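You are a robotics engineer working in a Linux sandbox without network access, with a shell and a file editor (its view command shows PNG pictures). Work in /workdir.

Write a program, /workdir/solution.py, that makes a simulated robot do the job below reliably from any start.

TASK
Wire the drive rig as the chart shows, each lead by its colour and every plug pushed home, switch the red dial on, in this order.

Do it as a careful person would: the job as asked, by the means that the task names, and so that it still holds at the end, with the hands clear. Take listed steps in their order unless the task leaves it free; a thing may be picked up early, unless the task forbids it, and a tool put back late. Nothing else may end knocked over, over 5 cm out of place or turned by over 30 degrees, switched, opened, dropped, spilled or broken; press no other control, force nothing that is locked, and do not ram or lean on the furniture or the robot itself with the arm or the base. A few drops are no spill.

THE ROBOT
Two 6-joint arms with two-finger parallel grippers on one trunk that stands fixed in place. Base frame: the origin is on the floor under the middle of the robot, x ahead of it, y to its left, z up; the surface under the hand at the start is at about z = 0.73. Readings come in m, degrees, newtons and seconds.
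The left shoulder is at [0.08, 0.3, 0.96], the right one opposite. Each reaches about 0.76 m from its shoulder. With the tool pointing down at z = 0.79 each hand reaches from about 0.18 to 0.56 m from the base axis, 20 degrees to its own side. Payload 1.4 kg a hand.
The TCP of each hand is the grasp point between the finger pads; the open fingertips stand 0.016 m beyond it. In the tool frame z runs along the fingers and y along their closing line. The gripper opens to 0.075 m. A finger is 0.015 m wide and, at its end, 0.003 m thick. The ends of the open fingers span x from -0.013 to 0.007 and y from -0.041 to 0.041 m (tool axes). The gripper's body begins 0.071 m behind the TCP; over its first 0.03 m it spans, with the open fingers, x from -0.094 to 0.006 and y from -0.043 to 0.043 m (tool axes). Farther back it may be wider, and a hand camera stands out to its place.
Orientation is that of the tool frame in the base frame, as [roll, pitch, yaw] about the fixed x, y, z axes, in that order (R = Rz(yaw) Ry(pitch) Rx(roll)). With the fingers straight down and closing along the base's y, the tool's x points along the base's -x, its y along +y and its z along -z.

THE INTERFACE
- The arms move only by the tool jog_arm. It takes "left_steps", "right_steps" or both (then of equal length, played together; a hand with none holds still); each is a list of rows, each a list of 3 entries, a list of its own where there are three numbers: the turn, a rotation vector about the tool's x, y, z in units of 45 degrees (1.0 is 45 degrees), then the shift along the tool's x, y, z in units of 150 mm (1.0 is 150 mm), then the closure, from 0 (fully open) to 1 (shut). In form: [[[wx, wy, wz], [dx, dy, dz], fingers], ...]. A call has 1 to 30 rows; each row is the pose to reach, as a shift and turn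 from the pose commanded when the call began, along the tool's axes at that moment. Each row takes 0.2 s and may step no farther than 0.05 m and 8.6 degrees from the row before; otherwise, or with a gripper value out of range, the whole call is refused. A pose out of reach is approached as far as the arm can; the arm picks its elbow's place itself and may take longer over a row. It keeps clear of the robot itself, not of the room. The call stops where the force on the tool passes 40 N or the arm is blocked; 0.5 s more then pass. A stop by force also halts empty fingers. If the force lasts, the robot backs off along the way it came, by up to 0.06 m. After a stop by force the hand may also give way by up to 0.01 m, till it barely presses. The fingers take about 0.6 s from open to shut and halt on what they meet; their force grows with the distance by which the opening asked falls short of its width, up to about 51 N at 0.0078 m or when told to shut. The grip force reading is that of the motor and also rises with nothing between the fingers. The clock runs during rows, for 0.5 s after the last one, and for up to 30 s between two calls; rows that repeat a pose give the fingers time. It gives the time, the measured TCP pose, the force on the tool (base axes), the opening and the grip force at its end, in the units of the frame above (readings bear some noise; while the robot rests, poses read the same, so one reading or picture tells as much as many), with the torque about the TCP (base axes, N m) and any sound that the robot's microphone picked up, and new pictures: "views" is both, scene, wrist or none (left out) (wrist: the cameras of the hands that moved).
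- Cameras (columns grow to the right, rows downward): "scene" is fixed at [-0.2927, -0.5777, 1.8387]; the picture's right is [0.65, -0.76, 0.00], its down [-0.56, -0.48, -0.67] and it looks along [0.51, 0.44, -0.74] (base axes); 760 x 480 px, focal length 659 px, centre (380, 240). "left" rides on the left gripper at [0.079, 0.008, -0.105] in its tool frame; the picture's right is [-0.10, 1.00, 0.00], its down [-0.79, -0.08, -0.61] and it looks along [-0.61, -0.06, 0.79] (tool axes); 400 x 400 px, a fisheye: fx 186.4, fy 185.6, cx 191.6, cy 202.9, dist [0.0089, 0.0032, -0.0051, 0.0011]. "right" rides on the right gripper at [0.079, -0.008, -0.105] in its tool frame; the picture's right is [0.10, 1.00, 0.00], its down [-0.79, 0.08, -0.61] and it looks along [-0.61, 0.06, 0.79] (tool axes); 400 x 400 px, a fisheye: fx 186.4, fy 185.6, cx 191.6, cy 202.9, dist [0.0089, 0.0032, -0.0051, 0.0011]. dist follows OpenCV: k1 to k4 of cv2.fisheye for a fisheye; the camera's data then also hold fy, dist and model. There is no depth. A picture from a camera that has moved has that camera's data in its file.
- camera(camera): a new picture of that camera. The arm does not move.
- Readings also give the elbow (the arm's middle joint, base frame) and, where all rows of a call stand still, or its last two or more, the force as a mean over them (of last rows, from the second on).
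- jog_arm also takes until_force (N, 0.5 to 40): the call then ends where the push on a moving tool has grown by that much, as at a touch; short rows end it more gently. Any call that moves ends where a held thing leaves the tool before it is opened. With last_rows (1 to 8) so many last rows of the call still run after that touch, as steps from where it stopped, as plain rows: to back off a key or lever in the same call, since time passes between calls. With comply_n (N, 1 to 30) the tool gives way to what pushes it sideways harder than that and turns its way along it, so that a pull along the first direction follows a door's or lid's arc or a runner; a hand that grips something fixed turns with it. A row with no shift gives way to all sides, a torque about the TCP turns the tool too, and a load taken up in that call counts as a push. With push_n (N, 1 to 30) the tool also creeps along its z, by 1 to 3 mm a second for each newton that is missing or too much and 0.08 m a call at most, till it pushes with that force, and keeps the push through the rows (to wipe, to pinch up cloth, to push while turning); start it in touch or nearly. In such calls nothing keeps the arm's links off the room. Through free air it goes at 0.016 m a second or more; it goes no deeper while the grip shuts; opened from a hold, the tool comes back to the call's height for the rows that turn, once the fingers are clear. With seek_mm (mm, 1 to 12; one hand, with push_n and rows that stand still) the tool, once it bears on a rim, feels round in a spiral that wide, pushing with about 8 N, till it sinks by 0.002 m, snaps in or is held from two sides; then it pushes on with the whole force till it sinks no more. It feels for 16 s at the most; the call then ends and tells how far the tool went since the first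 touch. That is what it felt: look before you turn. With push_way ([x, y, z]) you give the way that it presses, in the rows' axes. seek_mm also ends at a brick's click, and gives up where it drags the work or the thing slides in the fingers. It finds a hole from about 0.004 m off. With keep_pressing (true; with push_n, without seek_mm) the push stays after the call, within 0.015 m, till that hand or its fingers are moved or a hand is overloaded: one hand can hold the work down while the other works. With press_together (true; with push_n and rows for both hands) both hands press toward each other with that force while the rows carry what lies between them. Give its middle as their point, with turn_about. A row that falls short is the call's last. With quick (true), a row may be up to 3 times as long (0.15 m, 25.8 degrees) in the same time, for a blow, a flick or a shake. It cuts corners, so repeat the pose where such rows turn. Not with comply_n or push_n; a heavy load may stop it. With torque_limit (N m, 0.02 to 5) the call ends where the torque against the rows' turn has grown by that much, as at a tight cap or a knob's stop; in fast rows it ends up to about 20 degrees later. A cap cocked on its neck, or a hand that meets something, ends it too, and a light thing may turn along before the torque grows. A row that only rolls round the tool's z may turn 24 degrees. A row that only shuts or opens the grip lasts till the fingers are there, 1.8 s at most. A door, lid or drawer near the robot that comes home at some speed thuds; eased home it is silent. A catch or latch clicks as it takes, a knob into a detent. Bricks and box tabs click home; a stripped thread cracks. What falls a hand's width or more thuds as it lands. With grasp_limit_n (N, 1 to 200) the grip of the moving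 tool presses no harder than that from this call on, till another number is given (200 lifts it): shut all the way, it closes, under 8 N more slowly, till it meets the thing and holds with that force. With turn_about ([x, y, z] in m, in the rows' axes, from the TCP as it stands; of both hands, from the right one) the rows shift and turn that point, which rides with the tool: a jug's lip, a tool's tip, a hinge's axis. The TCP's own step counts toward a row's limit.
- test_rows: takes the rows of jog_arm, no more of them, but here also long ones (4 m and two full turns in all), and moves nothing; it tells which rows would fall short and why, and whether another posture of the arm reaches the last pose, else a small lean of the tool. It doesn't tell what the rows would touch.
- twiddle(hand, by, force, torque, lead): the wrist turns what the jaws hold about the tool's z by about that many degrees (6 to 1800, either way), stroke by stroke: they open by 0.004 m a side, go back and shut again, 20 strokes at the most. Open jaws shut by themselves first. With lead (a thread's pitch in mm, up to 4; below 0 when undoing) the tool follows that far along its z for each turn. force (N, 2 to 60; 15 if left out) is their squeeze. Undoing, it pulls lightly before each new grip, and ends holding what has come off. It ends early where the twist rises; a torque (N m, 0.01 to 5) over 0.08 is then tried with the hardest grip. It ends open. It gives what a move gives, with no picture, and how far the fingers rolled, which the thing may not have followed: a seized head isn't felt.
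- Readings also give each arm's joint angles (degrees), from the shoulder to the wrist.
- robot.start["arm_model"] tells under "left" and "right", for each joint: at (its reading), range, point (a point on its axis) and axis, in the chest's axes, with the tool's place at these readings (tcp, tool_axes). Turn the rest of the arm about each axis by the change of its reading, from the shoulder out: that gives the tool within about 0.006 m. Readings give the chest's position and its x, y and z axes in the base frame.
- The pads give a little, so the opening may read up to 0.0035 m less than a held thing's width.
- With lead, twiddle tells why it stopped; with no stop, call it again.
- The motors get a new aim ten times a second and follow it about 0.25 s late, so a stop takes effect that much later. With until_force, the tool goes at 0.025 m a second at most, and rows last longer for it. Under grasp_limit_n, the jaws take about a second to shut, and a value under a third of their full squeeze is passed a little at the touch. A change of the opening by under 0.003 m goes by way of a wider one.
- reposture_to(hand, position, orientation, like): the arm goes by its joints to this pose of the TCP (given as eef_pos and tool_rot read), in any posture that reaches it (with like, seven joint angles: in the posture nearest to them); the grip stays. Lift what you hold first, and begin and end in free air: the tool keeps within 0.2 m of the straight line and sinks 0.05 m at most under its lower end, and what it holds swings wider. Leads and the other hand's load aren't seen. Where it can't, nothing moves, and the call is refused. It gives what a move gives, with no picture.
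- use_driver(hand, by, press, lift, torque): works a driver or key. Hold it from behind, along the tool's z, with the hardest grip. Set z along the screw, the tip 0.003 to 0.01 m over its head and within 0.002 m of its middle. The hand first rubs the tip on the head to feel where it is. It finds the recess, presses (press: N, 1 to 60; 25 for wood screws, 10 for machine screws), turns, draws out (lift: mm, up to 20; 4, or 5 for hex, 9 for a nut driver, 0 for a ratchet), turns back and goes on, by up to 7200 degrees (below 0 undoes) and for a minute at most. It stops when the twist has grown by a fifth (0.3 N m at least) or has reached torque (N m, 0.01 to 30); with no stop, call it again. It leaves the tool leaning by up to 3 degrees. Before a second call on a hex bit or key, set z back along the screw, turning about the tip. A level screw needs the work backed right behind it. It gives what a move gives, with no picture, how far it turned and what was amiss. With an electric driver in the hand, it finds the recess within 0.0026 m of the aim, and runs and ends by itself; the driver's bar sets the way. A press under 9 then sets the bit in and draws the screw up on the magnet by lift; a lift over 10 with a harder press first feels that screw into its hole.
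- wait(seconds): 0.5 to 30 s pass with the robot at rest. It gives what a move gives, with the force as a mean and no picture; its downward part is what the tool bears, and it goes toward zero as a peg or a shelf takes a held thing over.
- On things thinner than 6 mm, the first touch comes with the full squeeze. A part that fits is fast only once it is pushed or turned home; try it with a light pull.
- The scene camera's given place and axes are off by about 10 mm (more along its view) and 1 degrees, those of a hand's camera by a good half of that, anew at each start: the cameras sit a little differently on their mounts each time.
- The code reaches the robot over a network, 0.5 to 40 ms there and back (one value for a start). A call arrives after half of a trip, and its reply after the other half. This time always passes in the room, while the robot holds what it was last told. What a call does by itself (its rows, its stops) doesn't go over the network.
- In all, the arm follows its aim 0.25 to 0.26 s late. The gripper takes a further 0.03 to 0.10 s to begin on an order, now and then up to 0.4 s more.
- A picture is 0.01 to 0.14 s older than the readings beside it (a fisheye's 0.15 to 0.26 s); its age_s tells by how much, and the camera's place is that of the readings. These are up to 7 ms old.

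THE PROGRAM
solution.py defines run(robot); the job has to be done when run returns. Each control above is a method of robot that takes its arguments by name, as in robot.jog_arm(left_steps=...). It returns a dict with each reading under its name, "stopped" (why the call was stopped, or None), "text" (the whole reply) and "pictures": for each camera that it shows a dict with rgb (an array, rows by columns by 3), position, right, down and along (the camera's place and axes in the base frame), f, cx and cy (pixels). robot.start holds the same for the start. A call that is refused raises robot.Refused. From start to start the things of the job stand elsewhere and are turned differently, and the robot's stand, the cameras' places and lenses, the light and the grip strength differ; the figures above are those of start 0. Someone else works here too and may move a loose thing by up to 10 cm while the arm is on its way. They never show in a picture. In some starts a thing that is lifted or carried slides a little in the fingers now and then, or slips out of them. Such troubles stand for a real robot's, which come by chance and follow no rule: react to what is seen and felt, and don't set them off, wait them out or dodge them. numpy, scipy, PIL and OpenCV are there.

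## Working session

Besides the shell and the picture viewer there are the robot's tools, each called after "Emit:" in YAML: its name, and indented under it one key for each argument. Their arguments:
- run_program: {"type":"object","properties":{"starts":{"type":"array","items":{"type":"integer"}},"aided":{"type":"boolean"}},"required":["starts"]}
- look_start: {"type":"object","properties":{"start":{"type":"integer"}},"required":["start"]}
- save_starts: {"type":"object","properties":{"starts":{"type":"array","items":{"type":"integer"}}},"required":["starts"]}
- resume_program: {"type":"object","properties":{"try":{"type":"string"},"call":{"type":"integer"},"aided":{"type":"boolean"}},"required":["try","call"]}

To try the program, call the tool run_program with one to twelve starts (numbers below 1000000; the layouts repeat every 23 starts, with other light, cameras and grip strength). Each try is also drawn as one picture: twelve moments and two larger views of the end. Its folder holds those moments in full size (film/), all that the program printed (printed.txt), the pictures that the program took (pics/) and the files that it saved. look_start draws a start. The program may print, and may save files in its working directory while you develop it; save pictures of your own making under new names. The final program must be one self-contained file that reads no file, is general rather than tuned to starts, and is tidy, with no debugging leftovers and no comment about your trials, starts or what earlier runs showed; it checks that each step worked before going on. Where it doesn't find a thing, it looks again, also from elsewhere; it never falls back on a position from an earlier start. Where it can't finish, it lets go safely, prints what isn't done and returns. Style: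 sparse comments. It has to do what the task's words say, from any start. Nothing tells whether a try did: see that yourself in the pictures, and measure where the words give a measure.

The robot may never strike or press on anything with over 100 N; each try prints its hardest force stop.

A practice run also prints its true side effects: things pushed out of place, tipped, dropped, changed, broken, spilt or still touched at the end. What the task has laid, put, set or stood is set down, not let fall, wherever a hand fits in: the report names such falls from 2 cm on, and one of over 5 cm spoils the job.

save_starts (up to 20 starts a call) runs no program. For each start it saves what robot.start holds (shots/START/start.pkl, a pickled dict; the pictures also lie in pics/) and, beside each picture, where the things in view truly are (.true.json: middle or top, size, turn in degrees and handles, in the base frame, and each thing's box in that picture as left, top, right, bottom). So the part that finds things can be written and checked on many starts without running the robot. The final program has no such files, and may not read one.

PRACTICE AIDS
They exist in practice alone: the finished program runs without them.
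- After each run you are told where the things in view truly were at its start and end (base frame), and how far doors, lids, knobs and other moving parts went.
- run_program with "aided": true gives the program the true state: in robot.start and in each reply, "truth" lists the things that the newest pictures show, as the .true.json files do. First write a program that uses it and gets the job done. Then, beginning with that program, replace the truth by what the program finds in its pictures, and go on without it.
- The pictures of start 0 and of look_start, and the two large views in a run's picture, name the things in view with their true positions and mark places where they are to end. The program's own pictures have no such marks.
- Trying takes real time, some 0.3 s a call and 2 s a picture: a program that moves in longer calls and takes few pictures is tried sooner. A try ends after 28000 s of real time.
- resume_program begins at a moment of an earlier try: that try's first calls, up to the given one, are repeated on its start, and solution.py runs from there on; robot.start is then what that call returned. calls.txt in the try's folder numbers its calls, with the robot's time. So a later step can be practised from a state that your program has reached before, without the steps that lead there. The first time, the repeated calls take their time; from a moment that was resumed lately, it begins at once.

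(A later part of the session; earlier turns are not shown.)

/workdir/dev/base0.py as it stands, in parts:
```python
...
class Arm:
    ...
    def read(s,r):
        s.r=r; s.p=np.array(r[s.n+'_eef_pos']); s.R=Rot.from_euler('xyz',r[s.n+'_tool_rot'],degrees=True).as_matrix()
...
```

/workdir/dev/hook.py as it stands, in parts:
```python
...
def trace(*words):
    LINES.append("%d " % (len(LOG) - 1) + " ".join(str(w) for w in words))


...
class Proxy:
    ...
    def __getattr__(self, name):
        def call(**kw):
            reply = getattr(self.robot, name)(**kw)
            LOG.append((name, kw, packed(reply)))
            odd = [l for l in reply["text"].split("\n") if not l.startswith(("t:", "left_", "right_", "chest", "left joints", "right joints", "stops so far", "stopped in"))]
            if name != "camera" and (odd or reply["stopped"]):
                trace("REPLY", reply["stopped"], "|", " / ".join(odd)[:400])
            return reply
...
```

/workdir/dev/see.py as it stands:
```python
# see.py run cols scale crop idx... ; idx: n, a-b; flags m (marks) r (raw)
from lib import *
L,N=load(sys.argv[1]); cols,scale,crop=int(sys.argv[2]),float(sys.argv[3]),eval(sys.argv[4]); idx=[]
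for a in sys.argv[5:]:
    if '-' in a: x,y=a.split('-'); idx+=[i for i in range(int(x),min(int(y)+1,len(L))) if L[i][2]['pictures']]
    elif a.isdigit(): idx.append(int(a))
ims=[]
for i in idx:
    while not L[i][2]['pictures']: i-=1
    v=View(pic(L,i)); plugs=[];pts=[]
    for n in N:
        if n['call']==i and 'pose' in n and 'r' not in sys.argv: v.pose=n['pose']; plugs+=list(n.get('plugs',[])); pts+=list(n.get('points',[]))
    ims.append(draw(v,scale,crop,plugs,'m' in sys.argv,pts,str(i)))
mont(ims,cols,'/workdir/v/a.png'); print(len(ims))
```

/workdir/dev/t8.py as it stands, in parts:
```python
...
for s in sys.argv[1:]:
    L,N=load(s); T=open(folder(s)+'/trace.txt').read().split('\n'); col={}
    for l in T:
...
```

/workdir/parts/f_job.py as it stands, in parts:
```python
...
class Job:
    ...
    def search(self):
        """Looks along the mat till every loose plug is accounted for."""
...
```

Emit:
run_program:
  starts: [16,6,1,14,2]
  aided: true

```text
start 16: the program ran to its end; ended at 972 s after 659 calls; force stops 0; side effects: none; picture: runs/016_start16/film.png
truly, at the start (base frame, m): green lead middle [0.366, 0.017, 0.741]; green plug middle [0.475, 0.049, 0.745], turned 90.0 degrees; green plug middle [0.475, -0.015, 0.745], turned 90.0 degrees; red lead middle [0.366, 0.285, 0.741]; red plug middle [0.475, 0.317, 0.745], turned 90.0 degrees; red plug middle [0.475, 0.253, 0.745], turned 90.0 degrees; white lead middle [0.366, -0.251, 0.741]; white plug middle [0.475, -0.219, 0.745], turned 90.0 degrees; white plug middle [0.475, -0.283, 0.745], turned 90.0 degrees; blue lead middle [0.366, -0.385, 0.741]; blue plug middle [0.475, -0.353, 0.745], turned 90.0 degrees; blue plug middle [0.475, -0.417, 0.745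], turned 90.0 degrees; yellow lead middle [0.366, 0.151, 0.741]; yellow plug middle [0.475, 0.183, 0.745], turned 90.0 degrees; yellow plug middle [0.475, 0.119, 0.745], turned 90.0 degrees; orange lead middle [0.366, -0.117, 0.741]
truly, at the end (base frame, m): green lead middle [0.428, 0.126, 0.754]; green plug middle [0.524, 0.245, 0.772], turned 90.0 degrees; green plug middle [0.524, 0.04, 0.771], turned 90.0 degrees; red lead middle [0.426, 0.084, 0.756]; red plug middle [0.524, 0.18, 0.771], turned 91.0 degrees; red plug middle [0.523, -0.032, 0.771], turned 89.0 degrees; white lead middle [0.417, 0.067, 0.752]; white plug middle [0.524, 0.115, 0.771], turned 90.0 degrees; white plug middle [0.523, 0.004, 0.771], turned 89.0 degrees; blue lead middle [0.419, -0.171, 0.753]; blue plug middle [0.524, -0.104, 0.771], turned 91.0 degrees; blue plug middle [0.524, -0.215, 0.771], turned 90.0 degrees; yellow lead middle [0.425, -0.178, 0.752]; yellow plug middle [0.522, -0.069, 0.771], turned 92.0 degrees; yellow plug middle [0.525, -0.28, 0.771], turned 89.0 degrees; orange lead middle [0.424, -0.239, 0.755]
All leads are plugged in and the dial is on.
calls 660 real 1416 cpu 72

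start 6: the program ran to its end; ended at 857 s after 578 calls; force stops 0; side effects: none; picture: runs/016_start6/film.png
truly, at the start (base frame, m): green lead middle [0.316, -0.083, 0.741]; green plug middle [0.425, -0.051, 0.745], turned 90.0 degrees; green plug middle [0.425, -0.115, 0.745], turned 90.0 degrees; red lead middle [0.316, 0.185, 0.741]; red plug middle [0.425, 0.217, 0.745], turned 90.0 degrees; red plug middle [0.425, 0.153, 0.745], turned 90.0 degrees; white lead middle [0.316, -0.351, 0.741]; white plug middle [0.425, -0.319, 0.745], turned 90.0 degrees; white plug middle [0.425, -0.383, 0.745], turned 90.0 degrees; blue lead middle [0.316, -0.485, 0.741]; blue plug middle [0.425, -0.453, 0.745], turned 90.0 degrees; blue plug middle [0.425, -0.517, 0.745], turned 90.0 degrees; yellow lead middle [0.316, 0.051, 0.741]; yellow plug middle [0.425, 0.083, 0.745], turned 90.0 degrees; yellow plug middle [0.425, 0.019, 0.745], turned 90.0 degrees; orange lead middle [0.316, -0.217, 0.741]
truly, at the end (base frame, m): green lead middle [0.377, 0.025, 0.755]; green plug middle [0.473, 0.145, 0.772], turned 90.0 degrees; green plug middle [0.473, -0.061, 0.771], turned 90.0 degrees; red lead middle [0.374, -0.016, 0.756]; red plug middle [0.473, 0.079, 0.771], turned 91.0 degrees; red plug middle [0.471, -0.132, 0.771], turned 89.0 degrees; white lead middle [0.367, -0.033, 0.752]; white plug middle [0.473, 0.014, 0.771], turned 91.0 degrees; white plug middle [0.473, -0.096, 0.771], turned 89.0 degrees; blue lead middle [0.367, -0.272, 0.753]; blue plug middle [0.472, -0.205, 0.771], turned 91.0 degrees; blue plug middle [0.473, -0.315, 0.771], turned 90.0 degrees; yellow lead middle [0.374, -0.278, 0.752]; yellow plug middle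 [0.472, -0.169, 0.771], turned 92.0 degrees; yellow plug middle [0.473, -0.38, 0.771], turned 89.0 degrees; orange lead middle [0.373, -0.339, 0.755]
All leads are plugged in and the dial is on.
calls 579 real 1217 cpu 67

start 1: the program ran to its end; ended at 961 s after 662 calls; force stops 0; side effects: none; picture: runs/016_start1/film.png
truly, at the start (base frame, m): green lead middle [0.312, 0.123, 0.741]; green plug middle [0.421, 0.154, 0.745], turned 89.0 degrees; green plug middle [0.42, 0.09, 0.745], turned 89.0 degrees; red lead middle [0.315, 0.391, 0.741]; red plug middle [0.424, 0.422, 0.745], turned 89.0 degrees; red plug middle [0.423, 0.358, 0.745], turned 89.0 degrees; white lead middle [0.31, -0.145, 0.741]; white plug middle [0.418, -0.114, 0.745], turned 89.0 degrees; white plug middle [0.418, -0.178, 0.745], turned 89.0 degrees; blue lead middle [0.308, -0.279, 0.741]; blue plug middle [0.417, -0.248, 0.745], turned 89.0 degrees; blue plug middle [0.416, -0.312, 0.745], turned 89.0 degrees; yellow lead middle [0.314, 0.257, 0.741]; yellow plug middle [0.422, 0.288, 0.745], turned 89.0 degrees; yellow plug middle [0.422, 0.224, 0.745], turned 89.0 degrees; orange lead middle [0.311, -0.011, 0.741]
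truly, at the end (base frame, m): green lead middle [0.374, 0.231, 0.755]; green plug middle [0.471, 0.349, 0.771], turned 90.0 degrees; green plug middle [0.469, 0.144, 0.771], turned 90.0 degrees; red lead middle [0.371, 0.188, 0.756]; red plug middle [0.471, 0.283, 0.771], turned 91.0 degrees; red plug middle [0.467, 0.073, 0.771], turned 88.0 degrees; white lead middle [0.364, 0.172, 0.752]; white plug middle [0.47, 0.219, 0.771], turned 90.0 degrees; white plug middle [0.469, 0.108, 0.771], turned 89.0 degrees; blue lead middle [0.361, -0.066, 0.753]; blue plug middle [0.467, 0.0, 0.771], turned 90.0 degrees; blue plug middle [0.467, -0.111, 0.771], turned 89.0 degrees; yellow lead middle [0.368, -0.073, 0.752]; yellow plug middle [0.468, 0.035, 0.771], turned 91.0 degrees; yellow plug middle [0.466, -0.175, 0.771], turned 88.0 degrees; orange lead middle [0.367, -0.134, 0.755]
All leads are plugged in and the dial is on.
calls 663 real 1387 cpu 67

start 14: the program ran to its end; ended at 828 s after 554 calls; force stops 0; side effects: none; picture: runs/016_start14/film.png
truly, at the start (base frame, m): green lead middle [0.371, -0.044, 0.741]; green plug middle [0.479, -0.011, 0.745], turned 90.0 degrees; green plug middle [0.479, -0.075, 0.745], turned 90.0 degrees; red lead middle [0.369, 0.224, 0.741]; red plug middle [0.477, 0.257, 0.745], turned 90.0 degrees; red plug middle [0.478, 0.193, 0.745], turned 90.0 degrees; white lead middle [0.372, -0.312, 0.741]; white plug middle [0.48, -0.279, 0.745], turned 90.0 degrees; white plug middle [0.481, -0.343, 0.745], turned 90.0 degrees; blue lead middle [0.373, -0.446, 0.741]; blue plug middle [0.481, -0.413, 0.745], turned 90.0 degrees; blue plug middle [0.481, -0.477, 0.745], turned 90.0 degrees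; yellow lead middle [0.37, 0.09, 0.741]; yellow plug middle [0.478, 0.123, 0.745], turned 90.0 degrees; yellow plug middle [0.478, 0.059, 0.745], turned 90.0 degrees; orange lead middle [0.371, -0.178, 0.741]
truly, at the end (base frame, m): green lead middle [0.43, 0.065, 0.755]; green plug middle [0.526, 0.185, 0.771], turned 91.0 degrees; green plug middle [0.526, -0.02, 0.771], turned 91.0 degrees; red lead middle [0.429, 0.024, 0.756]; red plug middle [0.526, 0.119, 0.771], turned 91.0 degrees; red plug middle [0.527, -0.092, 0.771], turned 89.0 degrees; white lead middle [0.419, 0.006, 0.752]; white plug middle [0.525, 0.055, 0.771], turned 91.0 degrees; white plug middle [0.525, -0.056, 0.771], turned 90.0 degrees; blue lead middle [0.422, -0.231, 0.753]; blue plug middle [0.527, -0.165, 0.771], turned 91.0 degrees; blue plug middle [0.529, -0.275, 0.771], turned 90.0 degrees; yellow lead middle [0.429, -0.238, 0.752]; yellow plug middle [0.527, -0.129, 0.771], turned 92.0 degrees; yellow plug middle [0.529, -0.34, 0.771], turned 89.0 degrees; orange lead middle [0.429, -0.3, 0.755]
All leads are plugged in and the dial is on.
calls 555 real 1151 cpu 67

start 2: the program ran to its end; ended at 906 s after 618 calls; force stops 0; side effects: none; picture: runs/016_start2/film.png
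truly, at the start (base frame, m): green lead middle [0.305, 0.006, 0.741]; green plug middle [0.412, 0.04, 0.745], turned 91.0 degrees; green plug middle [0.414, -0.024, 0.745], turned 91.0 degrees; red lead middle [0.299, 0.274, 0.741]; red plug middle [0.407, 0.308, 0.745], turned 91.0 degrees; red plug middle [0.408, 0.244, 0.745], turned 91.0 degrees; white lead middle [0.31, -0.262, 0.741]; white plug middle [0.418, -0.228, 0.745], turned 91.0 degrees; white plug middle [0.419, -0.292, 0.745], turned 91.0 degrees; blue lead middle [0.313, -0.396, 0.741]; blue plug middle [0.421, -0.362, 0.745], turned 91.0 degrees; blue plug middle [0.422, -0.426, 0.745], turned 91.0 degrees; yellow lead middle [0.302, 0.14, 0.741]; yellow plug middle [0.41, 0.174, 0.745], turned 91.0 degrees; yellow plug middle [0.411, 0.11, 0.745], turned 91.0 degrees; orange lead middle [0.307, -0.128, 0.741]
truly, at the end (base frame, m): green lead middle [0.363, 0.115, 0.755]; green plug middle [0.456, 0.237, 0.772], turned 92.0 degrees; green plug middle [0.461, 0.032, 0.771], turned 92.0 degrees; red lead middle [0.361, 0.074, 0.756]; red plug middle [0.458, 0.172, 0.771], turned 92.0 degrees; red plug middle [0.461, -0.04, 0.771], turned 90.0 degrees; white lead middle [0.354, 0.057, 0.752]; white plug middle [0.459, 0.107, 0.771], turned 92.0 degrees; white plug middle [0.461, -0.004, 0.771], turned 91.0 degrees; blue lead middle [0.359, -0.18, 0.753]; blue plug middle [0.463, -0.112, 0.771], turned 92.0 degrees; blue plug middle [0.466, -0.223, 0.771], turned 91.0 degrees; yellow lead middle [0.367, -0.187, 0.752]; yellow plug middle [0.463, -0.076, 0.771], turned 93.0 degrees; yellow plug middle [0.468, -0.288, 0.771], turned 90.0 degrees; orange lead middle [0.367, -0.249, 0.755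]
All leads are plugged in and the dial is on.
calls 619 real 1223 cpu 67
```

```bash
cd /workdir/dev && cat > summ.py <<'E'
# summ.py RUN [p]: one block per start
import sys,glob,re,numpy as np
for d in sorted(glob.glob('/workdir/runs/%03d_*'%int(sys.argv[1]))):
    T=[l.split() for l in open(d+'/trace.txt') if l.strip()]; T=[w for w in T if len(w)>1]
    k=lambda key:[w for w in T if w[1]==key]
    q=np.array([float(w[-1]) for w in k('locate')]); H=[(np.linalg.norm([float(v.strip('[]')) for v in w[-5:-2]]),float(w[-2]),float(w[-1])) for w in k('home?')]
    print('==',d.split('/')[-1],'calls',T[-1][0],'moves',len(k('gripped')),'glides',len(k('miss')),'q0',(q==0).sum(),'qlow',((q>0)&(q<.68)).sum(),'slid',[w[0]+':'+w[w.index('rise')+1] for w in k('hold') if 'SLID' in w],'search',len(k('search')),'chart',k('chart')[-1][-2:] if k('chart') else None,'dial',[w[2] for w in k('dial') if w[2]!='grip'],'home?',len(H))
    P={}
    for w in k('pushed'):
        m=re.match(r'\d+ pushed (PORT \d|\D+) (\d+) (\d+) (\S+) ?(\w*)',' '.join(w)); P.setdefault(m[1],[]).append((m[2]+'w'*(m[3]!='0'),m[4],m[5].startswith('SNAP')))
    print('  ',' '.join('%s:%s%s%s'%(s[-1] if 'PORT' in s else s[0],v[-1][0],'(%d)'%len(v)*(len(v)>1),'[+%s]'%max(float(x[1]) for x in v)*(max(float(x[1]) for x in v)>3)) for s,v in P.items()))
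    for w in T:
        l=' '.join(w)
        if w[1] in('TROUBLE','NOT','bad','drag','Traceback') or ('DRAG' in w and w[-1]=='True') or (w[1]=='REPLY' and not l.endswith(('None | heard: snap','None | heard: click'))): print('    ',l[:170])
E
python summ.py 16; grep "home?" ../runs/016_start2/trace.txt | cut -c1-60 | paste - - 
```

```text
== 016_start1 calls 661 moves 22 glides 52 q0 0 qlow 0 slid ['36:-1.4', '465:-1.0', '524:-1.8'] search 3 chart ['1.36', '2.51'] dial ['46.5', '-22.5', '-43.5'] home? 12
   6:9w(4) 1:9w(4) Z:9w(4) 2:9w(4) D:9w(4) 4:9w(4) 5:11(5) S:11w(11) 3:9w(4) Y:9w(4) L:9w(4) X:9w(4)
     437 TROUBLE the blue plug does not go into SHUTTER
== 016_start14 calls 554 moves 20 glides 30 q0 0 qlow 2 slid [] search 4 chart ['1.43', '2.13'] dial ['45.0', '-46.5'] home? 13
   6:9w(4) 1:9w(4) Z:9w(4) 2:9w(4) 4:9w(4) D:9w(4) 5:9w(4) S:9w(4) 3:9w(4) Y:9w(4) L:11w(6) X:9w(4)
     1 REPLY None | head pan, tilt: [-3.8, 66.1]
     3 REPLY None | head pan, tilt: [-3.8, 66.1]
     5 REPLY None | head pan, tilt: [-3.8, 66.1]
     7 REPLY None | head pan, tilt: [-3.8, 66.1]
     9 REPLY None | head pan, tilt: [-3.8, 66.1]
     11 REPLY None | head pan, tilt: [-3.8, 66.1]
     13 REPLY None | head pan, tilt: [-3.8, 66.1]
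     14 REPLY None | head pan, tilt: [-3.8, 66.1]
     16 REPLY None | head pan, tilt: [-3.8, 66.1]
     18 REPLY None | head pan, tilt: [-3.8, 66.1]
     19 REPLY None | head pan, tilt: [-3.8, 66.1]
     21 REPLY None | head pan, tilt: [-3.8, 66.1]
     23 REPLY None | head pan, tilt: [-3.8, 66.1]
     24 REPLY None | head pan, tilt: [-3.8, 66.1]
     26 REPLY None | head pan, tilt: [-3.8, 66.1]
     27 REPLY None | head pan, tilt: [-3.8, 66.1]
     29 REPLY None | head pan, tilt: [-3.8, 66.1]
     31 REPLY None | head pan, tilt: [-3.8, 66.1]
     33 REPLY None | head pan, tilt: [-3.8, 66.1]
     34 REPLY None | head pan, tilt: [-3.8, 66.1]
     35 REPLY None | head pan, tilt: [-3.8, 66.1]
     37 REPLY None | head pan, tilt: [-3.8, 66.1]
     39 REPLY None | head pan, tilt: [-3.8, 66.1]
     40 REPLY None | head pan, tilt: [-3.8, 66.1]
     41 REPLY None | head pan, tilt: [-3.8, 66.1]
     42 REPLY None | head pan, tilt: [-3.8, 66.1]
     44 REPLY None | head pan, tilt: [-3.8, 66.1]
     46 REPLY None | head pan, tilt: [-3.8, 66.1]
     48 REPLY None | head pan, tilt: [-3.8, 66.1]
     49 REPLY None | head pan, tilt: [-3.8, 66.1]
     50 REPLY None | head pan, tilt: [-3.8, 66.1]
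     52 REPLY None | head pan, tilt: [-3.8, 66.1]
     54 REPLY None | head pan, tilt: [-3.8, 66.1]
     56 REPLY None | head pan, tilt: [-3.8, 66.1]
     57 REPLY None | head pan, tilt: [-3.8, 66.1]
     59 REPLY None | head pan, tilt: [-3.8, 66.1]
     61 REPLY None | head pan, tilt: [-3.8, 66.1]
     63 REPLY None | head pan, tilt: [-3.8, 66.1] / heard: snap
     65 REPLY None | head pan, tilt: [-3.8, 66.1]
     66 REPLY None | head pan, tilt: [-3.8, 66.1]
     67 REPLY None | head pan, tilt: [-3.8, 66.1]
     69 REPLY None | head pan, tilt: [-3.8, 66.1]
     70 REPLY None | head pan, tilt: [-3.8, 66.1]
     72 REPLY None | head pan, tilt: [-3.8, 66.1]
     74 REPLY None | head pan, tilt: [-3.8, 66.1]
     76 REPLY None | head pan, tilt: [-3.8, 66.1]
     77 REPLY None | head pan, tilt: [-3.8, 66.1]
     78 REPLY None | head pan, tilt: [-3.8, 66.1]
     80 REPLY None | head pan, tilt: [-3.8, 66.1]
     82 REPLY None | head pan, tilt: [-3.8, 66.1]
     83 REPLY None | head pan, tilt: [-3.8, 66.1]
     84 REPLY None | head pan, tilt: [-3.8, 66.1]
     85 REPLY None | head pan, tilt: [-3.8, 66.1]
     87 REPLY None | head pan, tilt: [-3.8, 66.1]
     88 REPLY None | head pan, tilt: [-3.8, 66.1]
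     90 REPLY None | head pan, tilt: [-3.8, 66.1]
     92 REPLY None | head pan, tilt: [-3.8, 66.1]
     93 REPLY None | head pan, tilt: [-3.8, 66.1]
     94 REPLY None | head pan, tilt: [-3.8, 66.1]
     96 REPLY None | head pan, tilt: [-3.8, 66.1]
     98 REPLY None | head pan, tilt: [-3.8, 66.1]
     100 REPLY None | head pan, tilt: [-3.8, 66.1]
     102 REPLY None | head pan, tilt: [-3.8, 66.1]
     104 REPLY None | head pan, tilt: [-3.8, 66.1]
     106 REPLY None | head pan, tilt: [-3.8, 66.1]
     108 REPLY None | head pan, tilt: [-3.8, 66.1]
     109 REPLY None | head pan, tilt: [-3.8, 66.1]
     111 REPLY None | head pan, tilt: [-3.8, 66.1]
     113 REPLY None | head pan, tilt: [-3.8, 66.1]
     115 REPLY None | head pan, tilt: [-3.8, 66.1] / heard: snap
     117 REPLY None | head pan, tilt: [-3.8, 66.1]
     118 REPLY None | head pan, tilt: [-3.8, 66.1]
     119 REPLY None | head pan, tilt: [-3.8, 66.1]
     121 REPLY None | head pan, tilt: [-3.8, 66.1]
     123 REPLY None | head pan, tilt: [-3.8, 66.1]
     125 REPLY None | head pan, tilt: [-3.8, 66.1]
     127 REPLY None | head pan, tilt: [-3.8, 66.1]
     128 REPLY None | head pan, tilt: [-3.8, 66.1]
     129 REPLY None | head pan, tilt: [-3.8, 66.1]
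     131 REPLY None | head pan, tilt: [-3.8, 66.1]
     133 REPLY None | head pan, tilt: [-3.8, 66.1]
     134 REPLY None | head pan, tilt: [-3.8, 66.1]
     135 REPLY None | head pan, tilt: [-3.8, 66.1]
     136 REPLY None | head pan, tilt: [-3.8, 66.1]
     138 REPLY None | head pan, tilt: [-3.8, 66.1]
     140 REPLY None | head pan, tilt: [-3.8, 66.1]
     142 REPLY None | head pan, tilt: [-3.8, 66.1]
     144 REPLY None | head pan, tilt: [-3.8, 66.1]
     145 REPLY None | head pan, tilt: [-3.8, 66.1]
     146 REPLY None | head pan, tilt: [-3.8, 66.1]
     148 REPLY None | head pan, tilt: [-3.8, 66.1]
     150 REPLY None | head pan, tilt: [-3.8, 66.1]
     151 REPLY None | head pan, tilt: [-3.8, 66.1]
     152 REPLY None | head pan, tilt: [-3.8, 66.1]
     153 REPLY None | head pan, tilt: [-3.8, 66.1]
     155 REPLY None | head pan, tilt: [-3.8, 66.1]
     156 REPLY None | head pan, tilt: [-3.8, 66.1]
     158 REPLY None | head pan, tilt: [-3.8, 66.1]
     160 REPLY None | head pan, tilt: [-3.8, 66.1]
     162 REPLY None | head pan, tilt: [-3.8, 66.1]
     163 REPLY None | head pan, tilt: [-3.8, 66.1]
     164 REPLY None | head pan, tilt: [-3.8, 66.1]
     166 REPLY None | head pan, tilt: [-3.8, 66.1]
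     168 REPLY None | head pan, tilt: [-3.8, 66.1]
     169 REPLY None | head pan, tilt: [-3.8, 66.1]
     170 REPLY None | head pan, tilt: [-3.8, 66.1]
     171 REPLY None | head pan, tilt: [-3.8, 66.1]
     173 REPLY None | head pan, tilt: [-3.8, 66.2]
     174 REPLY None | head pan, tilt: [-3.8, 66.1]
     176 REPLY None | head pan, tilt: [-3.8, 66.1]
     178 REPLY None | head pan, tilt: [-3.8, 66.1]
     180 REPLY None | head pan, tilt: [-3.8, 66.1]
     181 REPLY None | head pan, tilt: [-3.8, 66.1]
     182 REPLY None | head pan, tilt: [-3.8, 66.1]
     184 REPLY None | head pan, tilt: [-3.8, 66.1]
     186 REPLY None | head pan, tilt: [-3.8, 66.1]
     188 REPLY None | head pan, tilt: [-3.8, 66.1]
     190 REPLY None | head pan, tilt: [-3.8, 66.1]
     192 REPLY None | head pan, tilt: [-3.8, 66.1]
     194 REPLY None | head pan, tilt: [-3.8, 66.1]
     195 REPLY None | head pan, tilt: [-3.8, 66.1]
     197 REPLY None | head pan, tilt: [-3.8, 66.1]
     199 REPLY None | head pan, tilt: [-3.8, 66.1]
     201 REPLY None | head pan, tilt: [-3.8, 66.1] / heard: snap
     203 REPLY None | head pan, tilt: [-3.8, 66.1]
     204 REPLY None | head pan, tilt: [-3.8, 66.1]
     205 REPLY None | head pan, tilt: [-3.8, 66.1]
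     207 REPLY None | head pan, tilt: [-3.8, 66.1]
     209 REPLY None | head pan, tilt: [-3.8, 66.1]
     211 REPLY None | head pan, tilt: [-3.8, 66.1]
     213 REPLY None | head pan, tilt: [-3.8, 66.1]
     214 REPLY None | head pan, tilt: [-3.8, 66.1]
     215 REPLY None | head pan, tilt: [-3.8, 66.1]
     217 REPLY None | head pan, tilt: [-3.8, 66.1]
     219 REPLY None | head pan, tilt: [-3.8, 66.1]
     221 REPLY None | head pan, tilt: [-3.8, 66.1]
     223 REPLY None | head pan, tilt: [-3.8, 66.1]
     224 REPLY None | head pan, tilt: [-3.8, 66.1]
     226 REPLY None | head pan, tilt: [-3.8, 66.1]
     228 REPLY None | head pan, tilt: [-3.8, 66.1]
     230 REPLY None | head pan, tilt: [-3.8, 66.1] / heard: snap
     232 REPLY None | head pan, tilt: [-3.8, 66.1]
     233 REPLY None | head pan, tilt: [-3.8, 66.1]
     234 REPLY None | head pan, tilt: [-3.8, 66.1]
     236 REPLY None | head pan, tilt: [-3.8, 66.1]
     237 REPLY None | head pan, tilt: [-3.8, 66.1]
     239 REPLY None | head pan, tilt: [-3.8, 66.1]
     240 REPLY None | head pan, tilt: [-3.8, 66.1]
     242 REPLY None | head pan, tilt: [-3.8, 66.1]
     244 REPLY None | head pan, tilt: [-3.8, 66.1]
     245 REPLY None | head pan, tilt: [-3.8, 66.1]
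     246 REPLY None | head pan, tilt: [-3.8, 66.1]
     248 REPLY None | head pan, tilt: [-3.8, 66.1]
     250 REPLY None | head pan, tilt: [-3.8, 66.1]
     251 REPLY None | head pan, tilt: [-3.8, 66.1]
     252 REPLY None | head pan, tilt: [-3.8, 66.1]
     253 REPLY None | head pan, tilt: [-3.8, 66.1]
     255 REPLY None | head pan, tilt: [-3.8, 66.1]
     256 REPLY None | head pan, tilt: [-3.8, 66.1]
     258 REPLY None | head pan, tilt: [-3.8, 66.1]
     259 REPLY None | head pan, tilt: [-3.8, 66.1]
     261 REPLY None | head pan, tilt: [-3.8, 66.1]
     263 REPLY None | head pan, tilt: [-3.8, 66.1]
     264 REPLY None | head pan, tilt: [-3.8, 66.1]
     265 REPLY None | head pan, tilt: [-3.8, 66.1]
     267 REPLY None | head pan, tilt: [-3.8, 66.1]
     269 REPLY None | head pan, tilt: [-3.8, 66.1]
     271 REPLY None | head pan, tilt: [-3.8, 66.1]
     273 REPLY None | head pan, tilt: [-3.8, 66.1]
     274 REPLY None | head pan, tilt: [-3.8, 66.1]
     276 REPLY None | head pan, tilt: [-3.8, 66.1]
     278 REPLY None | head pan, tilt: [-3.8, 66.1]
     280 REPLY None | head pan, tilt: [-3.8, 66.1] / heard: snap
     282 REPLY None | head pan, tilt: [-3.8, 66.1]
     283 REPLY None | head pan, tilt: [-3.8, 66.1]
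     284 REPLY None | head pan, tilt: [-3.8, 66.1]
     286 REPLY None | head pan, tilt: [-3.8, 66.1]
     288 REPLY None | head pan, tilt: [-3.8, 66.1]
     290 REPLY None | head pan, tilt: [-3.8, 66.1]
     291 REPLY None | head pan, tilt: [-3.8, 66.1]
     292 REPLY None | head pan, tilt: [-3.8, 66.1]
     294 REPLY None | head pan, tilt: [-3.8, 66.1]
     296 REPLY None | head pan, tilt: [-3.8, 66.1]
     298 REPLY None | head pan, tilt: [-3.8, 66.1]
     300 REPLY None | head pan, tilt: [-3.8, 66.1]
     301 REPLY None | head pan, tilt: [-3.8, 66.1]
     303 REPLY None | head pan, tilt: [-3.8, 66.1]
     305 REPLY None | head pan, tilt: [-3.8, 66.1]
     307 REPLY None | head pan, tilt: [-3.8, 66.1] / heard: snap
     309 REPLY None | head pan, tilt: [-3.8, 66.1]
     310 REPLY None | head pan, tilt: [-3.8, 66.1]
     311 REPLY None | head pan, tilt: [-3.8, 66.1]
     313 REPLY None | head pan, tilt: [-3.8, 66.1]
     315 REPLY None | head pan, tilt: [-3.8, 66.1]
     317 REPLY None | head pan, tilt: [-3.8, 66.1]
     318 REPLY None | head pan, tilt: [-3.8, 66.1]
     319 REPLY None | head pan, tilt: [-3.8, 66.1]
     321 REPLY None | head pan, tilt: [-3.8, 66.1]
     323 REPLY None | head pan, tilt: [-3.8, 66.1]
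     325 REPLY None | head pan, tilt: [-3.8, 66.1]
     327 REPLY None | head pan, tilt: [-3.8, 66.1]
     329 REPLY None | head pan, tilt: [-3.8, 66.1]
     330 REPLY None | head pan, tilt: [-3.8, 66.1]
     332 REPLY None | head pan, tilt: [-3.8, 66.1]
     334 REPLY None | head pan, tilt: [-3.8, 66.1]
     336 REPLY None | head pan, tilt: [-3.8, 66.1] / heard: snap
     338 REPLY None | head pan, tilt: [-3.8, 66.1]
     339 REPLY None | head pan, tilt: [-3.8, 66.1]
     340 REPLY None | head pan, tilt: [-3.8, 66.1]
     342 REPLY None | head pan, tilt: [-3.8, 66.1]
     344 REPLY None | head pan, tilt: [-3.8, 66.1]
     346 REPLY None | head pan, tilt: [-3.8, 66.1]
     348 REPLY None | head pan, tilt: [-3.8, 66.1]
     349 REPLY None | head pan, tilt: [-3.8, 66.1]
     350 REPLY None | head pan, tilt: [-3.8, 66.1]
     352 REPLY None | head pan, tilt: [-3.8, 66.1]
     354 REPLY None | head pan, tilt: [-3.8, 66.1]
     356 REPLY None | head pan, tilt: [-3.8, 66.1]
     358 REPLY None | head pan, tilt: [-3.8, 66.1]
     359 REPLY None | head pan, tilt: [-3.8, 66.1]
     361 REPLY None | head pan, tilt: [-3.8, 66.1]
     363 REPLY None | head pan, tilt: [-3.8, 66.1]
     365 REPLY None | head pan, tilt: [-3.8, 66.1] / heard: snap
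     367 REPLY None | head pan, tilt: [-3.8, 66.1]
     368 REPLY None | head pan, tilt: [-3.8, 66.1]
     369 REPLY None | head pan, tilt: [-3.8, 66.1]
     371 REPLY None | head pan, tilt: [-3.8, 66.1]
     372 REPLY None | head pan, tilt: [-3.8, 66.1]
     374 REPLY None | head pan, tilt: [-3.8, 66.1]
     376 REPLY None | head pan, tilt: [-3.8, 66.1]
     378 REPLY None | head pan, tilt: [-3.8, 66.1]
     379 REPLY None | head pan, tilt: [-3.8, 66.1]
     380 REPLY None | head pan, tilt: [-3.8, 66.1]
     382 REPLY None | head pan, tilt: [-3.8, 66.1]
     384 REPLY None | head pan, tilt: [-3.8, 66.1]
     385 REPLY None | head pan, tilt: [-3.8, 66.1]
     386 REPLY None | head pan, tilt: [-3.8, 66.1]
     387 REPLY None | head pan, tilt: [-3.8, 66.1]
     389 REPLY None | head pan, tilt: [-3.8, 66.1]
     391 REPLY None | head pan, tilt: [-3.8, 66.1]
     393 REPLY None | head pan, tilt: [-3.8, 66.1]
     395 REPLY None | head pan, tilt: [-3.8, 66.1]
     396 REPLY None | head pan, tilt: [-3.8, 66.1]
     397 REPLY None | head pan, tilt: [-3.8, 66.1]
     399 REPLY None | head pan, tilt: [-3.8, 66.1]
     401 REPLY None | head pan, tilt: [-3.8, 66.1]
     402 REPLY None | head pan, tilt: [-3.8, 66.1]
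     403 REPLY None | head pan, tilt: [-3.8, 66.1]
     404 REPLY None | head pan, tilt: [-3.8, 66.1]
     406 REPLY None | head pan, tilt: [-3.8, 66.1]
     407 REPLY None | head pan, tilt: [-3.8, 66.1]
     409 REPLY None | head pan, tilt: [-3.8, 66.1]
     411 REPLY None | head pan, tilt: [-3.8, 66.1]
     412 REPLY None | head pan, tilt: [-3.8, 66.1]
     413 REPLY None | head pan, tilt: [-3.8, 66.1]
     415 REPLY None | head pan, tilt: [-3.8, 66.1]
     417 REPLY None | head pan, tilt: [-3.8, 66.1]
     419 REPLY None | head pan, tilt: [-3.8, 66.1]
     421 REPLY None | head pan, tilt: [-3.8, 66.1]
     423 REPLY None | head pan, tilt: [-3.8, 66.1]
     424 REPLY None | head pan, tilt: [-3.8, 66.1]
     426 REPLY None | head pan, tilt: [-3.8, 66.1]
     428 REPLY None | head pan, tilt: [-3.8, 66.1]
     430 REPLY None | head pan, tilt: [-3.8, 66.1] / heard: snap
     432 REPLY None | head pan, tilt: [-3.8, 66.1]
     433 REPLY None | head pan, tilt: [-3.8, 66.1]
     434 REPLY None | head pan, tilt: [-3.8, 66.1]
     436 REPLY None | head pan, tilt: [-3.8, 66.1]
     437 REPLY None | head pan, tilt: [-3.8, 66.1]
     439 REPLY None | head pan, tilt: [-3.8, 66.1]
     441 REPLY None | head pan, tilt: [-3.8, 66.1]
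     443 REPLY None | head pan, tilt: [-3.8, 66.1]
     444 REPLY None | head pan, tilt: [-3.8, 66.1]
     445 REPLY None | head pan, tilt: [-3.8, 66.1]
     447 REPLY None | head pan, tilt: [-3.8, 66.1]
     449 REPLY None | head pan, tilt: [-3.8, 66.1]
     451 REPLY None | head pan, tilt: [-3.8, 66.1]
     453 REPLY None | head pan, tilt: [-3.8, 66.1]
     455 REPLY None | head pan, tilt: [-3.8, 66.1]
     456 REPLY None | head pan, tilt: [-3.8, 66.1]
     458 REPLY None | head pan, tilt: [-3.8, 66.1]
     460 REPLY None | head pan, tilt: [-3.8, 66.1]
     462 REPLY None | head pan, tilt: [-3.8, 66.1] / heard: snap
     464 REPLY None | head pan, tilt: [-3.8, 66.1]
     465 REPLY None | head pan, tilt: [-3.8, 66.1]
     466 REPLY None | head pan, tilt: [-3.8, 66.1]
     468 REPLY None | head pan, tilt: [-3.8, 66.1]
     469 REPLY None | head pan, tilt: [-3.8, 66.1]
     471 REPLY None | head pan, tilt: [-3.8, 66.1]
     473 REPLY None | head pan, tilt: [-3.8, 66.1]
     475 REPLY None | head pan, tilt: [-3.8, 66.1]
     476 REPLY None | head pan, tilt: [-3.8, 66.1]
     477 REPLY None | head pan, tilt: [-3.8, 66.1]
     479 REPLY None | head pan, tilt: [-3.8, 66.1]
     481 REPLY None | head pan, tilt: [-3.8, 66.1]
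     483 REPLY None | head pan, tilt: [-3.8, 66.1]
     484 REPLY None | head pan, tilt: [-3.8, 66.1]
     486 REPLY None | head pan, tilt: [-3.8, 66.1]
     488 REPLY None | head pan, tilt: [-3.8, 66.1]
     490 REPLY None | head pan, tilt: [-3.8, 66.1]
     492 REPLY None | head pan, tilt: [-3.8, 66.1]
     494 REPLY None | head pan, tilt: [-3.8, 66.1] / heard: snap
     496 REPLY None | head pan, tilt: [-3.8, 66.1]
     497 REPLY None | head pan, tilt: [-3.8, 66.1]
     498 REPLY None | head pan, tilt: [-3.8, 66.1]
     500 REPLY None | head pan, tilt: [-3.8, 66.1]
     501 REPLY None | head pan, tilt: [-3.8, 66.1]
     503 REPLY None | head pan, tilt: [-3.8, 66.1]
     505 REPLY None | head pan, tilt: [-3.8, 66.1]
     507 REPLY None | head pan, tilt: [-3.8, 66.1]
     508 REPLY None | head pan, tilt: [-3.8, 66.1]
     509 REPLY None | head pan, tilt: [-3.8, 66.1]
     511 REPLY None | head pan, tilt: [-3.8, 66.1]
     513 REPLY None | head pan, tilt: [-3.8, 66.1]
     515 REPLY None | head pan, tilt: [-3.8, 66.1]
     517 REPLY None | head pan, tilt: [-3.8, 66.1]
     518 REPLY None | head pan, tilt: [-3.8, 66.1]
     520 REPLY None | head pan, tilt: [-3.8, 66.1]
     522 REPLY None | head pan, tilt: [-3.8, 66.1]
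     524 REPLY None | head pan, tilt: [-3.8, 66.1] / heard: snap
     526 REPLY None | head pan, tilt: [-3.8, 66.1]
     527 REPLY None | head pan, tilt: [-3.8, 66.1]
     528 REPLY None | head pan, tilt: [-3.8, 66.1]
     530 REPLY None | head pan, tilt: [-3.8, 66.1]
     531 REPLY None | head pan, tilt: [-3.8, 66.1]
     533 REPLY None | head pan, tilt: [-3.8, 66.1]
     535 REPLY None | head pan, tilt: [-3.8, 66.1]
     537 REPLY None | head pan, tilt: [-3.8, 66.1]
     539 REPLY None | head pan, tilt: [-3.8, 66.1]
     540 REPLY None | head pan, tilt: [-3.8, 66.1]
     542 REPLY None | head pan, tilt: [-3.8, 66.1]
     543 REPLY None | head pan, tilt: [-3.8, 66.1]
     545 REPLY None | head pan, tilt: [-3.8, 66.1]
     546 REPLY None | head pan, tilt: [-3.8, 66.2]
     547 REPLY None | head pan, tilt: [-3.8, 66.1]
     548 REPLY None | head pan, tilt: [-3.8, 66.1] / heard: click
     549 REPLY None | head pan, tilt: [-3.8, 66.1]
     550 REPLY None | head pan, tilt: [-3.8, 66.1]
     551 REPLY None | head pan, tilt: [-3.8, 66.1]
     552 REPLY None | head pan, tilt: [-3.8, 66.1]
     554 REPLY None | head pan, tilt: [-3.8, 66.1]
== 016_start16 calls 658 moves 22 glides 48 q0 0 qlow 3 slid [] search 2 chart ['1.42', '2.44'] dial ['42.0', '-43.5'] home? 17
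   6:9w(4) 1:9w(4) Z:9w(4) 2:11w(6) D:9w(4) 4:17w(12) 5:9w(4) S:9w(9) 3:9w(4) Y:9w(4) L:9w(4) X:9w(4)
     443 TROUBLE the blue plug does not go into SHUTTER
== 016_start2 calls 617 moves 21 glides 47 q0 2 qlow 2 slid [] search 4 chart ['1.49', '2.38'] dial ['45.0', '-46.5'] home? 12
   6:9w(4) 1:9w(4) Z:9w(4) 2:9w(4) 4:9w(4) D:9w(4) 5:9w(4) S:9w(9) 3:9w(4) Y:9w(4) L:9w(4) X:9w(4)
     408 TROUBLE the blue plug does not go into SHUTTER
== 016_start6 calls 577 moves 21 glides 31 q0 1 qlow 0 slid [] search 4 chart ['1.42', '2.53'] dial ['45.0', '-45.0'] home? 13
   6:9w(4) 1:9w(4) Z:9w(4) 2:9w(4) D:9w(4) 4:9w(4) 5:9w(4) S:9w(6) 3:11w(6) Y:9w(4) L:9w(4) X:9w(4)
597 home? DOOR SWITCH [-0.6 1.0 0.1] 0.94 0.96	597 home? SHUTTER [-1.4 0.9 0.1] 0.70 0.91
597 home? LAMP [-0.6 0.0 0.0] 0.69 0.98	599 home? PORT 6 [-0.6 -0.2 -0.0] 0.65 0.98
599 home? PORT 2 [-1.7 0.6 0.1] 0.83 0.80	599 home? PORT 4 [-0.6 -0.1 -0.0] 0.88 0.84
599 home? PORT 5 [-0.7 -0.2 0.0] 0.76 0.93	599 home? PORT 3 [-2.1 0.4 0.0] 0.60 0.91
602 home? PORT 1 [0.0 0.1 -0.0] 0.48 0.87	602 home? Z MOTOR [-0.9 0.1 0.0] 0.93 0.84
602 home? Y MOTOR [-1.3 -0.2 -0.1] 0.84 0.95	604 home? X MOTOR [-1.5 -0.3 0.1] 0.72 0.87
```

```bash
cd /workdir/dev && sed -i 's/("t:", "left_"/("t:", "head pan", "left_"/' hook.py && python - <<'E'
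s=open('summ.py').read()
s=s.replace("    for w in T:\n        l=' '.join(w)\n","    n=0\n    for w in T:\n        l=' '.join(w)\n        if 'None | head' in l or n>14: continue\n").replace("print('    ',l[:170])","print('    ',l[:170]); n+=1")
open('summ.py','w').write(s)
E
awk '$1>=362 && $1<=436' ../runs/016_start2/trace.txt | grep -E "^[0-9]+ (near|gripped|pushed|hold|TROUBLE)" | cut -c1-140 | head -16;  python see.py 016_start2 5 2 "(110,130,290,290)" 368 372 376 378 382 | tail -1
```

```text
362 hold 0.014 [-26.6 -164.2 32.7 -0.2 -0.0 0.0] rise 0.0 0.98  ERR [-4.0 -0.4 1.7] true yaw -0 pitch -2
364 hold 0.014 [-26.1 -166.0 33.5 0.2 0.2 0.0] rise 0.0 0.98  ERR [-3.4 -0.2 1.5] true yaw -0 pitch -2
366 hold 0.014 [-25.6 -166.1 34.1 -0.2 -0.0 -0.1] rise 0.2 0.98  ERR [-2.9 -0.3 1.1] true yaw -0 pitch -2
368 hold 0.014 [-26.1 -165.0 34.8 0.2 -0.0 0.2] rise 0.0 0.98  ERR [-3.4 -0.2 1.8] true yaw -0 pitch -2
370 hold 0.014 [-25.7 -165.4 34.5 -0.2 -0.2 0.1] rise 0.2 0.98  ERR [-3.0 0.4 1.5] true yaw -0 pitch -2
372 pushed SHUTTER 7 0 -7.2  ERR [3.5 -0.1 0.2] true yaw -0 pitch -2
373 hold 0.014 [-20.4 -165.1 34.2 0.2 0.4 0.1] rise 0.2 0.97  ERR [-3.7 -0.2 1.2] true yaw -0 pitch -2
375 hold 0.014 [-35.0 -166.0 35.7 0.3 -0.0 0.0] rise 0.0 0.98  ERR [-3.3 -0.4 1.7] true yaw -0 pitch -2
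377 hold 0.014 [-26.7 -164.5 34.4 0.0 -0.1 -0.2] rise 0.0 0.97  ERR [-3.0 0.2 1.4] true yaw -0 pitch -2
379 hold 0.014 [-25.2 -165.0 31.8 -0.1 0.0 0.2] rise 0.2 0.98  ERR [-3.5 -0.2 1.8] true yaw -0 pitch -2
381 pushed SHUTTER 7 0 -11.0  ERR [7.5 -0.2 5.2] true yaw 1 pitch -1
382 hold 0.014 [-24.7 -165.0 29.2 0.2 1.4 0.4] rise 0.0 0.98  ERR [-4.0 -0.2 1.2] true yaw 1 pitch -1
384 hold 0.014 [-26.7 -164.7 31.8 0.0 -0.1 0.1] rise 0.0 0.98  ERR [-4.0 0.1 1.8] true yaw -0 pitch -2
386 hold 0.014 [-26.2 -164.8 33.8 -0.1 0.2 -0.0] rise 0.0 0.97  ERR [-3.5 0.0 1.8] true yaw -0 pitch -2
388 hold 0.014 [-26.4 -163.2 33.4 0.4 0.2 0.2] rise 0.0 0.97  ERR [-3.7 -0.4 1.4] true yaw 1 pitch -2
390 hold 0.014 [-25.3 -164.9 33.3 -0.2 -0.1 -0.3] rise 0.0 0.97  ERR [-3.6 -0.1 1.3] true yaw -0 pitch -2
5
```

View /workdir/v/a.png

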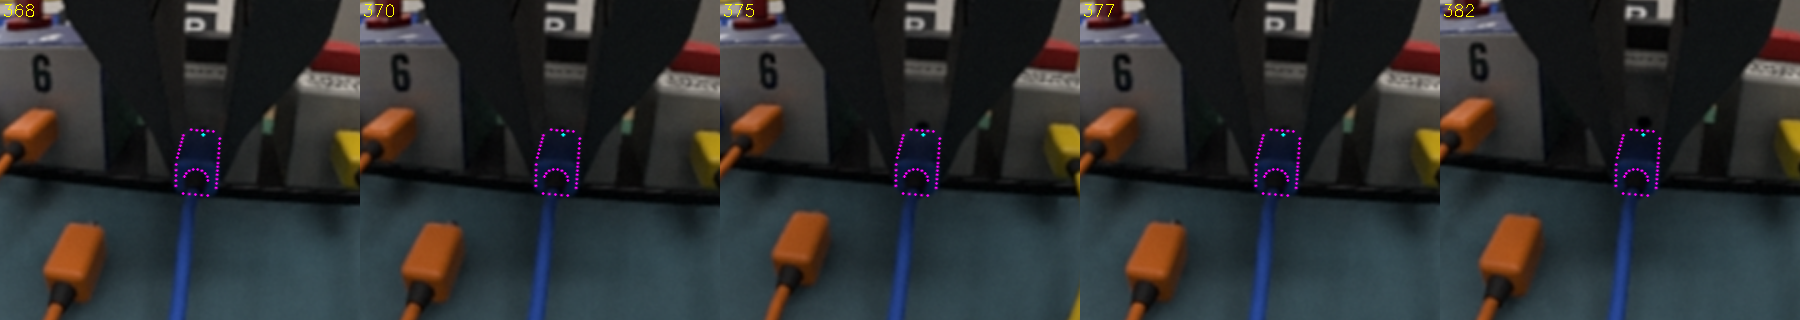

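```bash
cd /workdir/dev && for s in 2 1 16; do n=$(grep "plan blue.*SHUTTER.*True" ../runs/016_start$s/trace.txt | head -1 | cut -d' ' -f1); echo == $s $n; awk -v n=$n '$1>=n && $1<=n+13' ../runs/016_start$s/trace.txt | grep -vE "settle|walk" | cut -c1-150 | head -8; done; cat > errs.py <<'E'
import sys,glob,re,numpy as np
R=[]
for r in sys.argv[1:]:
  for d in sorted(glob.glob('/workdir/runs/%03d_*'%int(r))):
    g=None
    for l in open(d+'/trace.txt'):
        w=l.split()
        if len(w)>2 and w[1]=='plan': c=w[2]
        if len(w)>2 and w[1]=='gripped': g=[d[-7:],w[0],c,re.search(r'\[(.*?)\]',l)[1].split(),[]]; R.append(g)
        if len(w)>2 and w[1]=='hold' and 'ERR' in l: g[4].append([float(v) for v in re.search(r'ERR \[(.*?)\]',l)[1].split()])
R=[g for g in R if len(g[4])>1]; E=np.array([np.median(g[4],0) for g in R]); print(len(E),E.mean(0).round(2),E.std(0).round(2))
for i in np.argsort(-np.abs(E[:,0]))[:10]: g=R[i]; print(g[:3],'y',g[3][1],'yaw',g[3][5],E[i].round(1))
E
python errs.py 16
```

```text
== 2 341
341   locate right [0.1 0.6 -0.6 0.1 -0.4 0.1] sd [0.9 0.3 0.8 0.1 0.3 0.2] q 0.86
341 plan blue [-73.6 -332.3 7.5 0.2 2.7 -61.9] -> SHUTTER  True
343   locate right [-1.3 0.6 -1.1 0.1 -0.6 -0.1] sd [0.6 0.5 0.3 0.2 0.2 0.2] q 0.84
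343 hover [-73.6 -333.4 7.4 2.2 0.3 -65.0] ERR [-1.4 0.4 0.4] true yaw -65 pitch 0
345   locate right [0.6 0.6 -0.7 -0.4 -0.1 -0.2] sd [0.5 0.4 0.2 0.2 0.2 0.3] q 0.80
345 near [-73.5 -332.9 7.5 2.1 0.3 -64.9] 0.63 ERR [-1.3 0.9 0.5] true yaw -65 pitch 0
349   locate right [0.0 0.0 0.0 0.0 0.0 0.0] sd [2.0 1.9 1.7 0.6 0.6 0.6] q 0.00
349 gripped 0.014 [-73.8 -332.8 7.3 -0.1 0.0 -65.0] held [-0.7 -0.0 14.1 179.9 -27.1 -179.9] ERR [-2.6 1.0 0.3] true yaw -65 pitch 0
== 1 374
374   locate right [-0.8 0.7 -1.2 0.0 -0.0 -0.0] sd [0.9 0.4 0.7 0.1 0.3 0.2] q 0.87
374 plan blue [-72.3 -332.9 7.5 0.8 0.5 -65.0] -> SHUTTER  True
376   locate right [-0.9 0.8 -0.8 0.0 -0.4 -0.0] sd [0.5 0.5 0.3 0.2 0.2 0.2] q 0.95
376 hover [-72.6 -333.3 7.5 1.0 -0.3 -65.9] ERR [-2.3 0.8 0.5] true yaw -65 pitch 0
378   locate right [0.7 1.3 -0.9 -0.2 -0.0 -0.2] sd [0.5 0.4 0.2 0.2 0.2 0.2] q 0.79
378 near [-72.5 -332.9 7.5 1.2 -0.3 -66.1] 0.75 ERR [-2.1 1.2 0.5] true yaw -65 pitch 0
382   locate right [0.8 0.4 -0.3 -0.1 0.1 -0.2] sd [0.5 0.4 0.2 0.2 0.2 0.3] q 0.80
382 gripped 0.0139 [-71.3 -332.3 7.5 0.0 -0.4 -66.1] held [-2.8 0.0 13.7 -180.0 -26.6 179.9] ERR [-1.0 1.8 0.5] true yaw -66 pitch 0
== 16 380
380   locate right [0.1 -0.0 -0.2 0.2 -0.3 0.0] sd [0.9 0.4 0.8 0.1 0.3 0.2] q 0.90
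380 plan blue [-74.7 -331.2 7.5 0.1 1.0 -63.2] -> SHUTTER  True
382   locate right [-1.2 -0.3 -0.7 -0.1 -0.5 -0.0] sd [0.6 0.6 0.3 0.2 0.2 0.2] q 0.80
382 hover [-75.1 -332.0 7.4 1.4 0.3 -64.0] ERR [-3.3 1.0 0.4] true yaw -65 pitch 0
384   locate right [1.3 0.5 -1.0 -0.5 -0.0 -0.2] sd [0.6 0.4 0.2 0.2 0.2 0.3] q 0.78
384 near [-74.7 -331.8 7.5 1.2 0.2 -65.8] 0.54 ERR [-2.9 1.2 0.5] true yaw -65 pitch 0
388   locate right [0.4 -0.0 0.4 -0.1 0.0 -0.2] sd [0.6 0.4 0.2 0.2 0.2 0.3] q 0.82
388 gripped 0.014 [-73.7 -331.4 7.5 -0.0 0.1 -65.8] held [-1.3 0.1 14.4 -180.0 -27.2 180.0] ERR [-1.9 0.6 -0.5] true yaw -65 pitch 0
55 [-1.38  0.26 -0.06] [1.36 0.36 0.58]
['start16', '388', 'blue'] y -331.4 yaw -65.8 [-4.6  0.2  1.5]
['start16', '551', 'red'] y 249.9 yaw 50.9 [-4.4  0.1  0.2]
['_start1', '382', 'blue'] y -332.3 yaw -66.1 [-3.7  0.4  1.4]
['_start1', '518', 'red'] y 200.0 yaw -16.0 [-3.5  0.6  0.3]
['start16', '611', 'green'] y 128.4 yaw -3.5 [-3.5  0.7 -0.8]
['_start2', '349', 'blue'] y -332.8 yaw -65.0 [-3.4 -0.2  1.4]
['_start1', '608', 'green'] y 130.4 yaw -2.5 [-3.2  0.6 -0.5]
['_start6', '476', 'red'] y 250.5 yaw 49.8 [-2.9  0.8 -0.1]
['_start6', '352', 'blue'] y -329.0 yaw -64.2 [-2.8  0.2  1.6]
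['_start2', '575', 'green'] y 132.4 yaw -1.0 [-2.7  0.4 -0.8]
```

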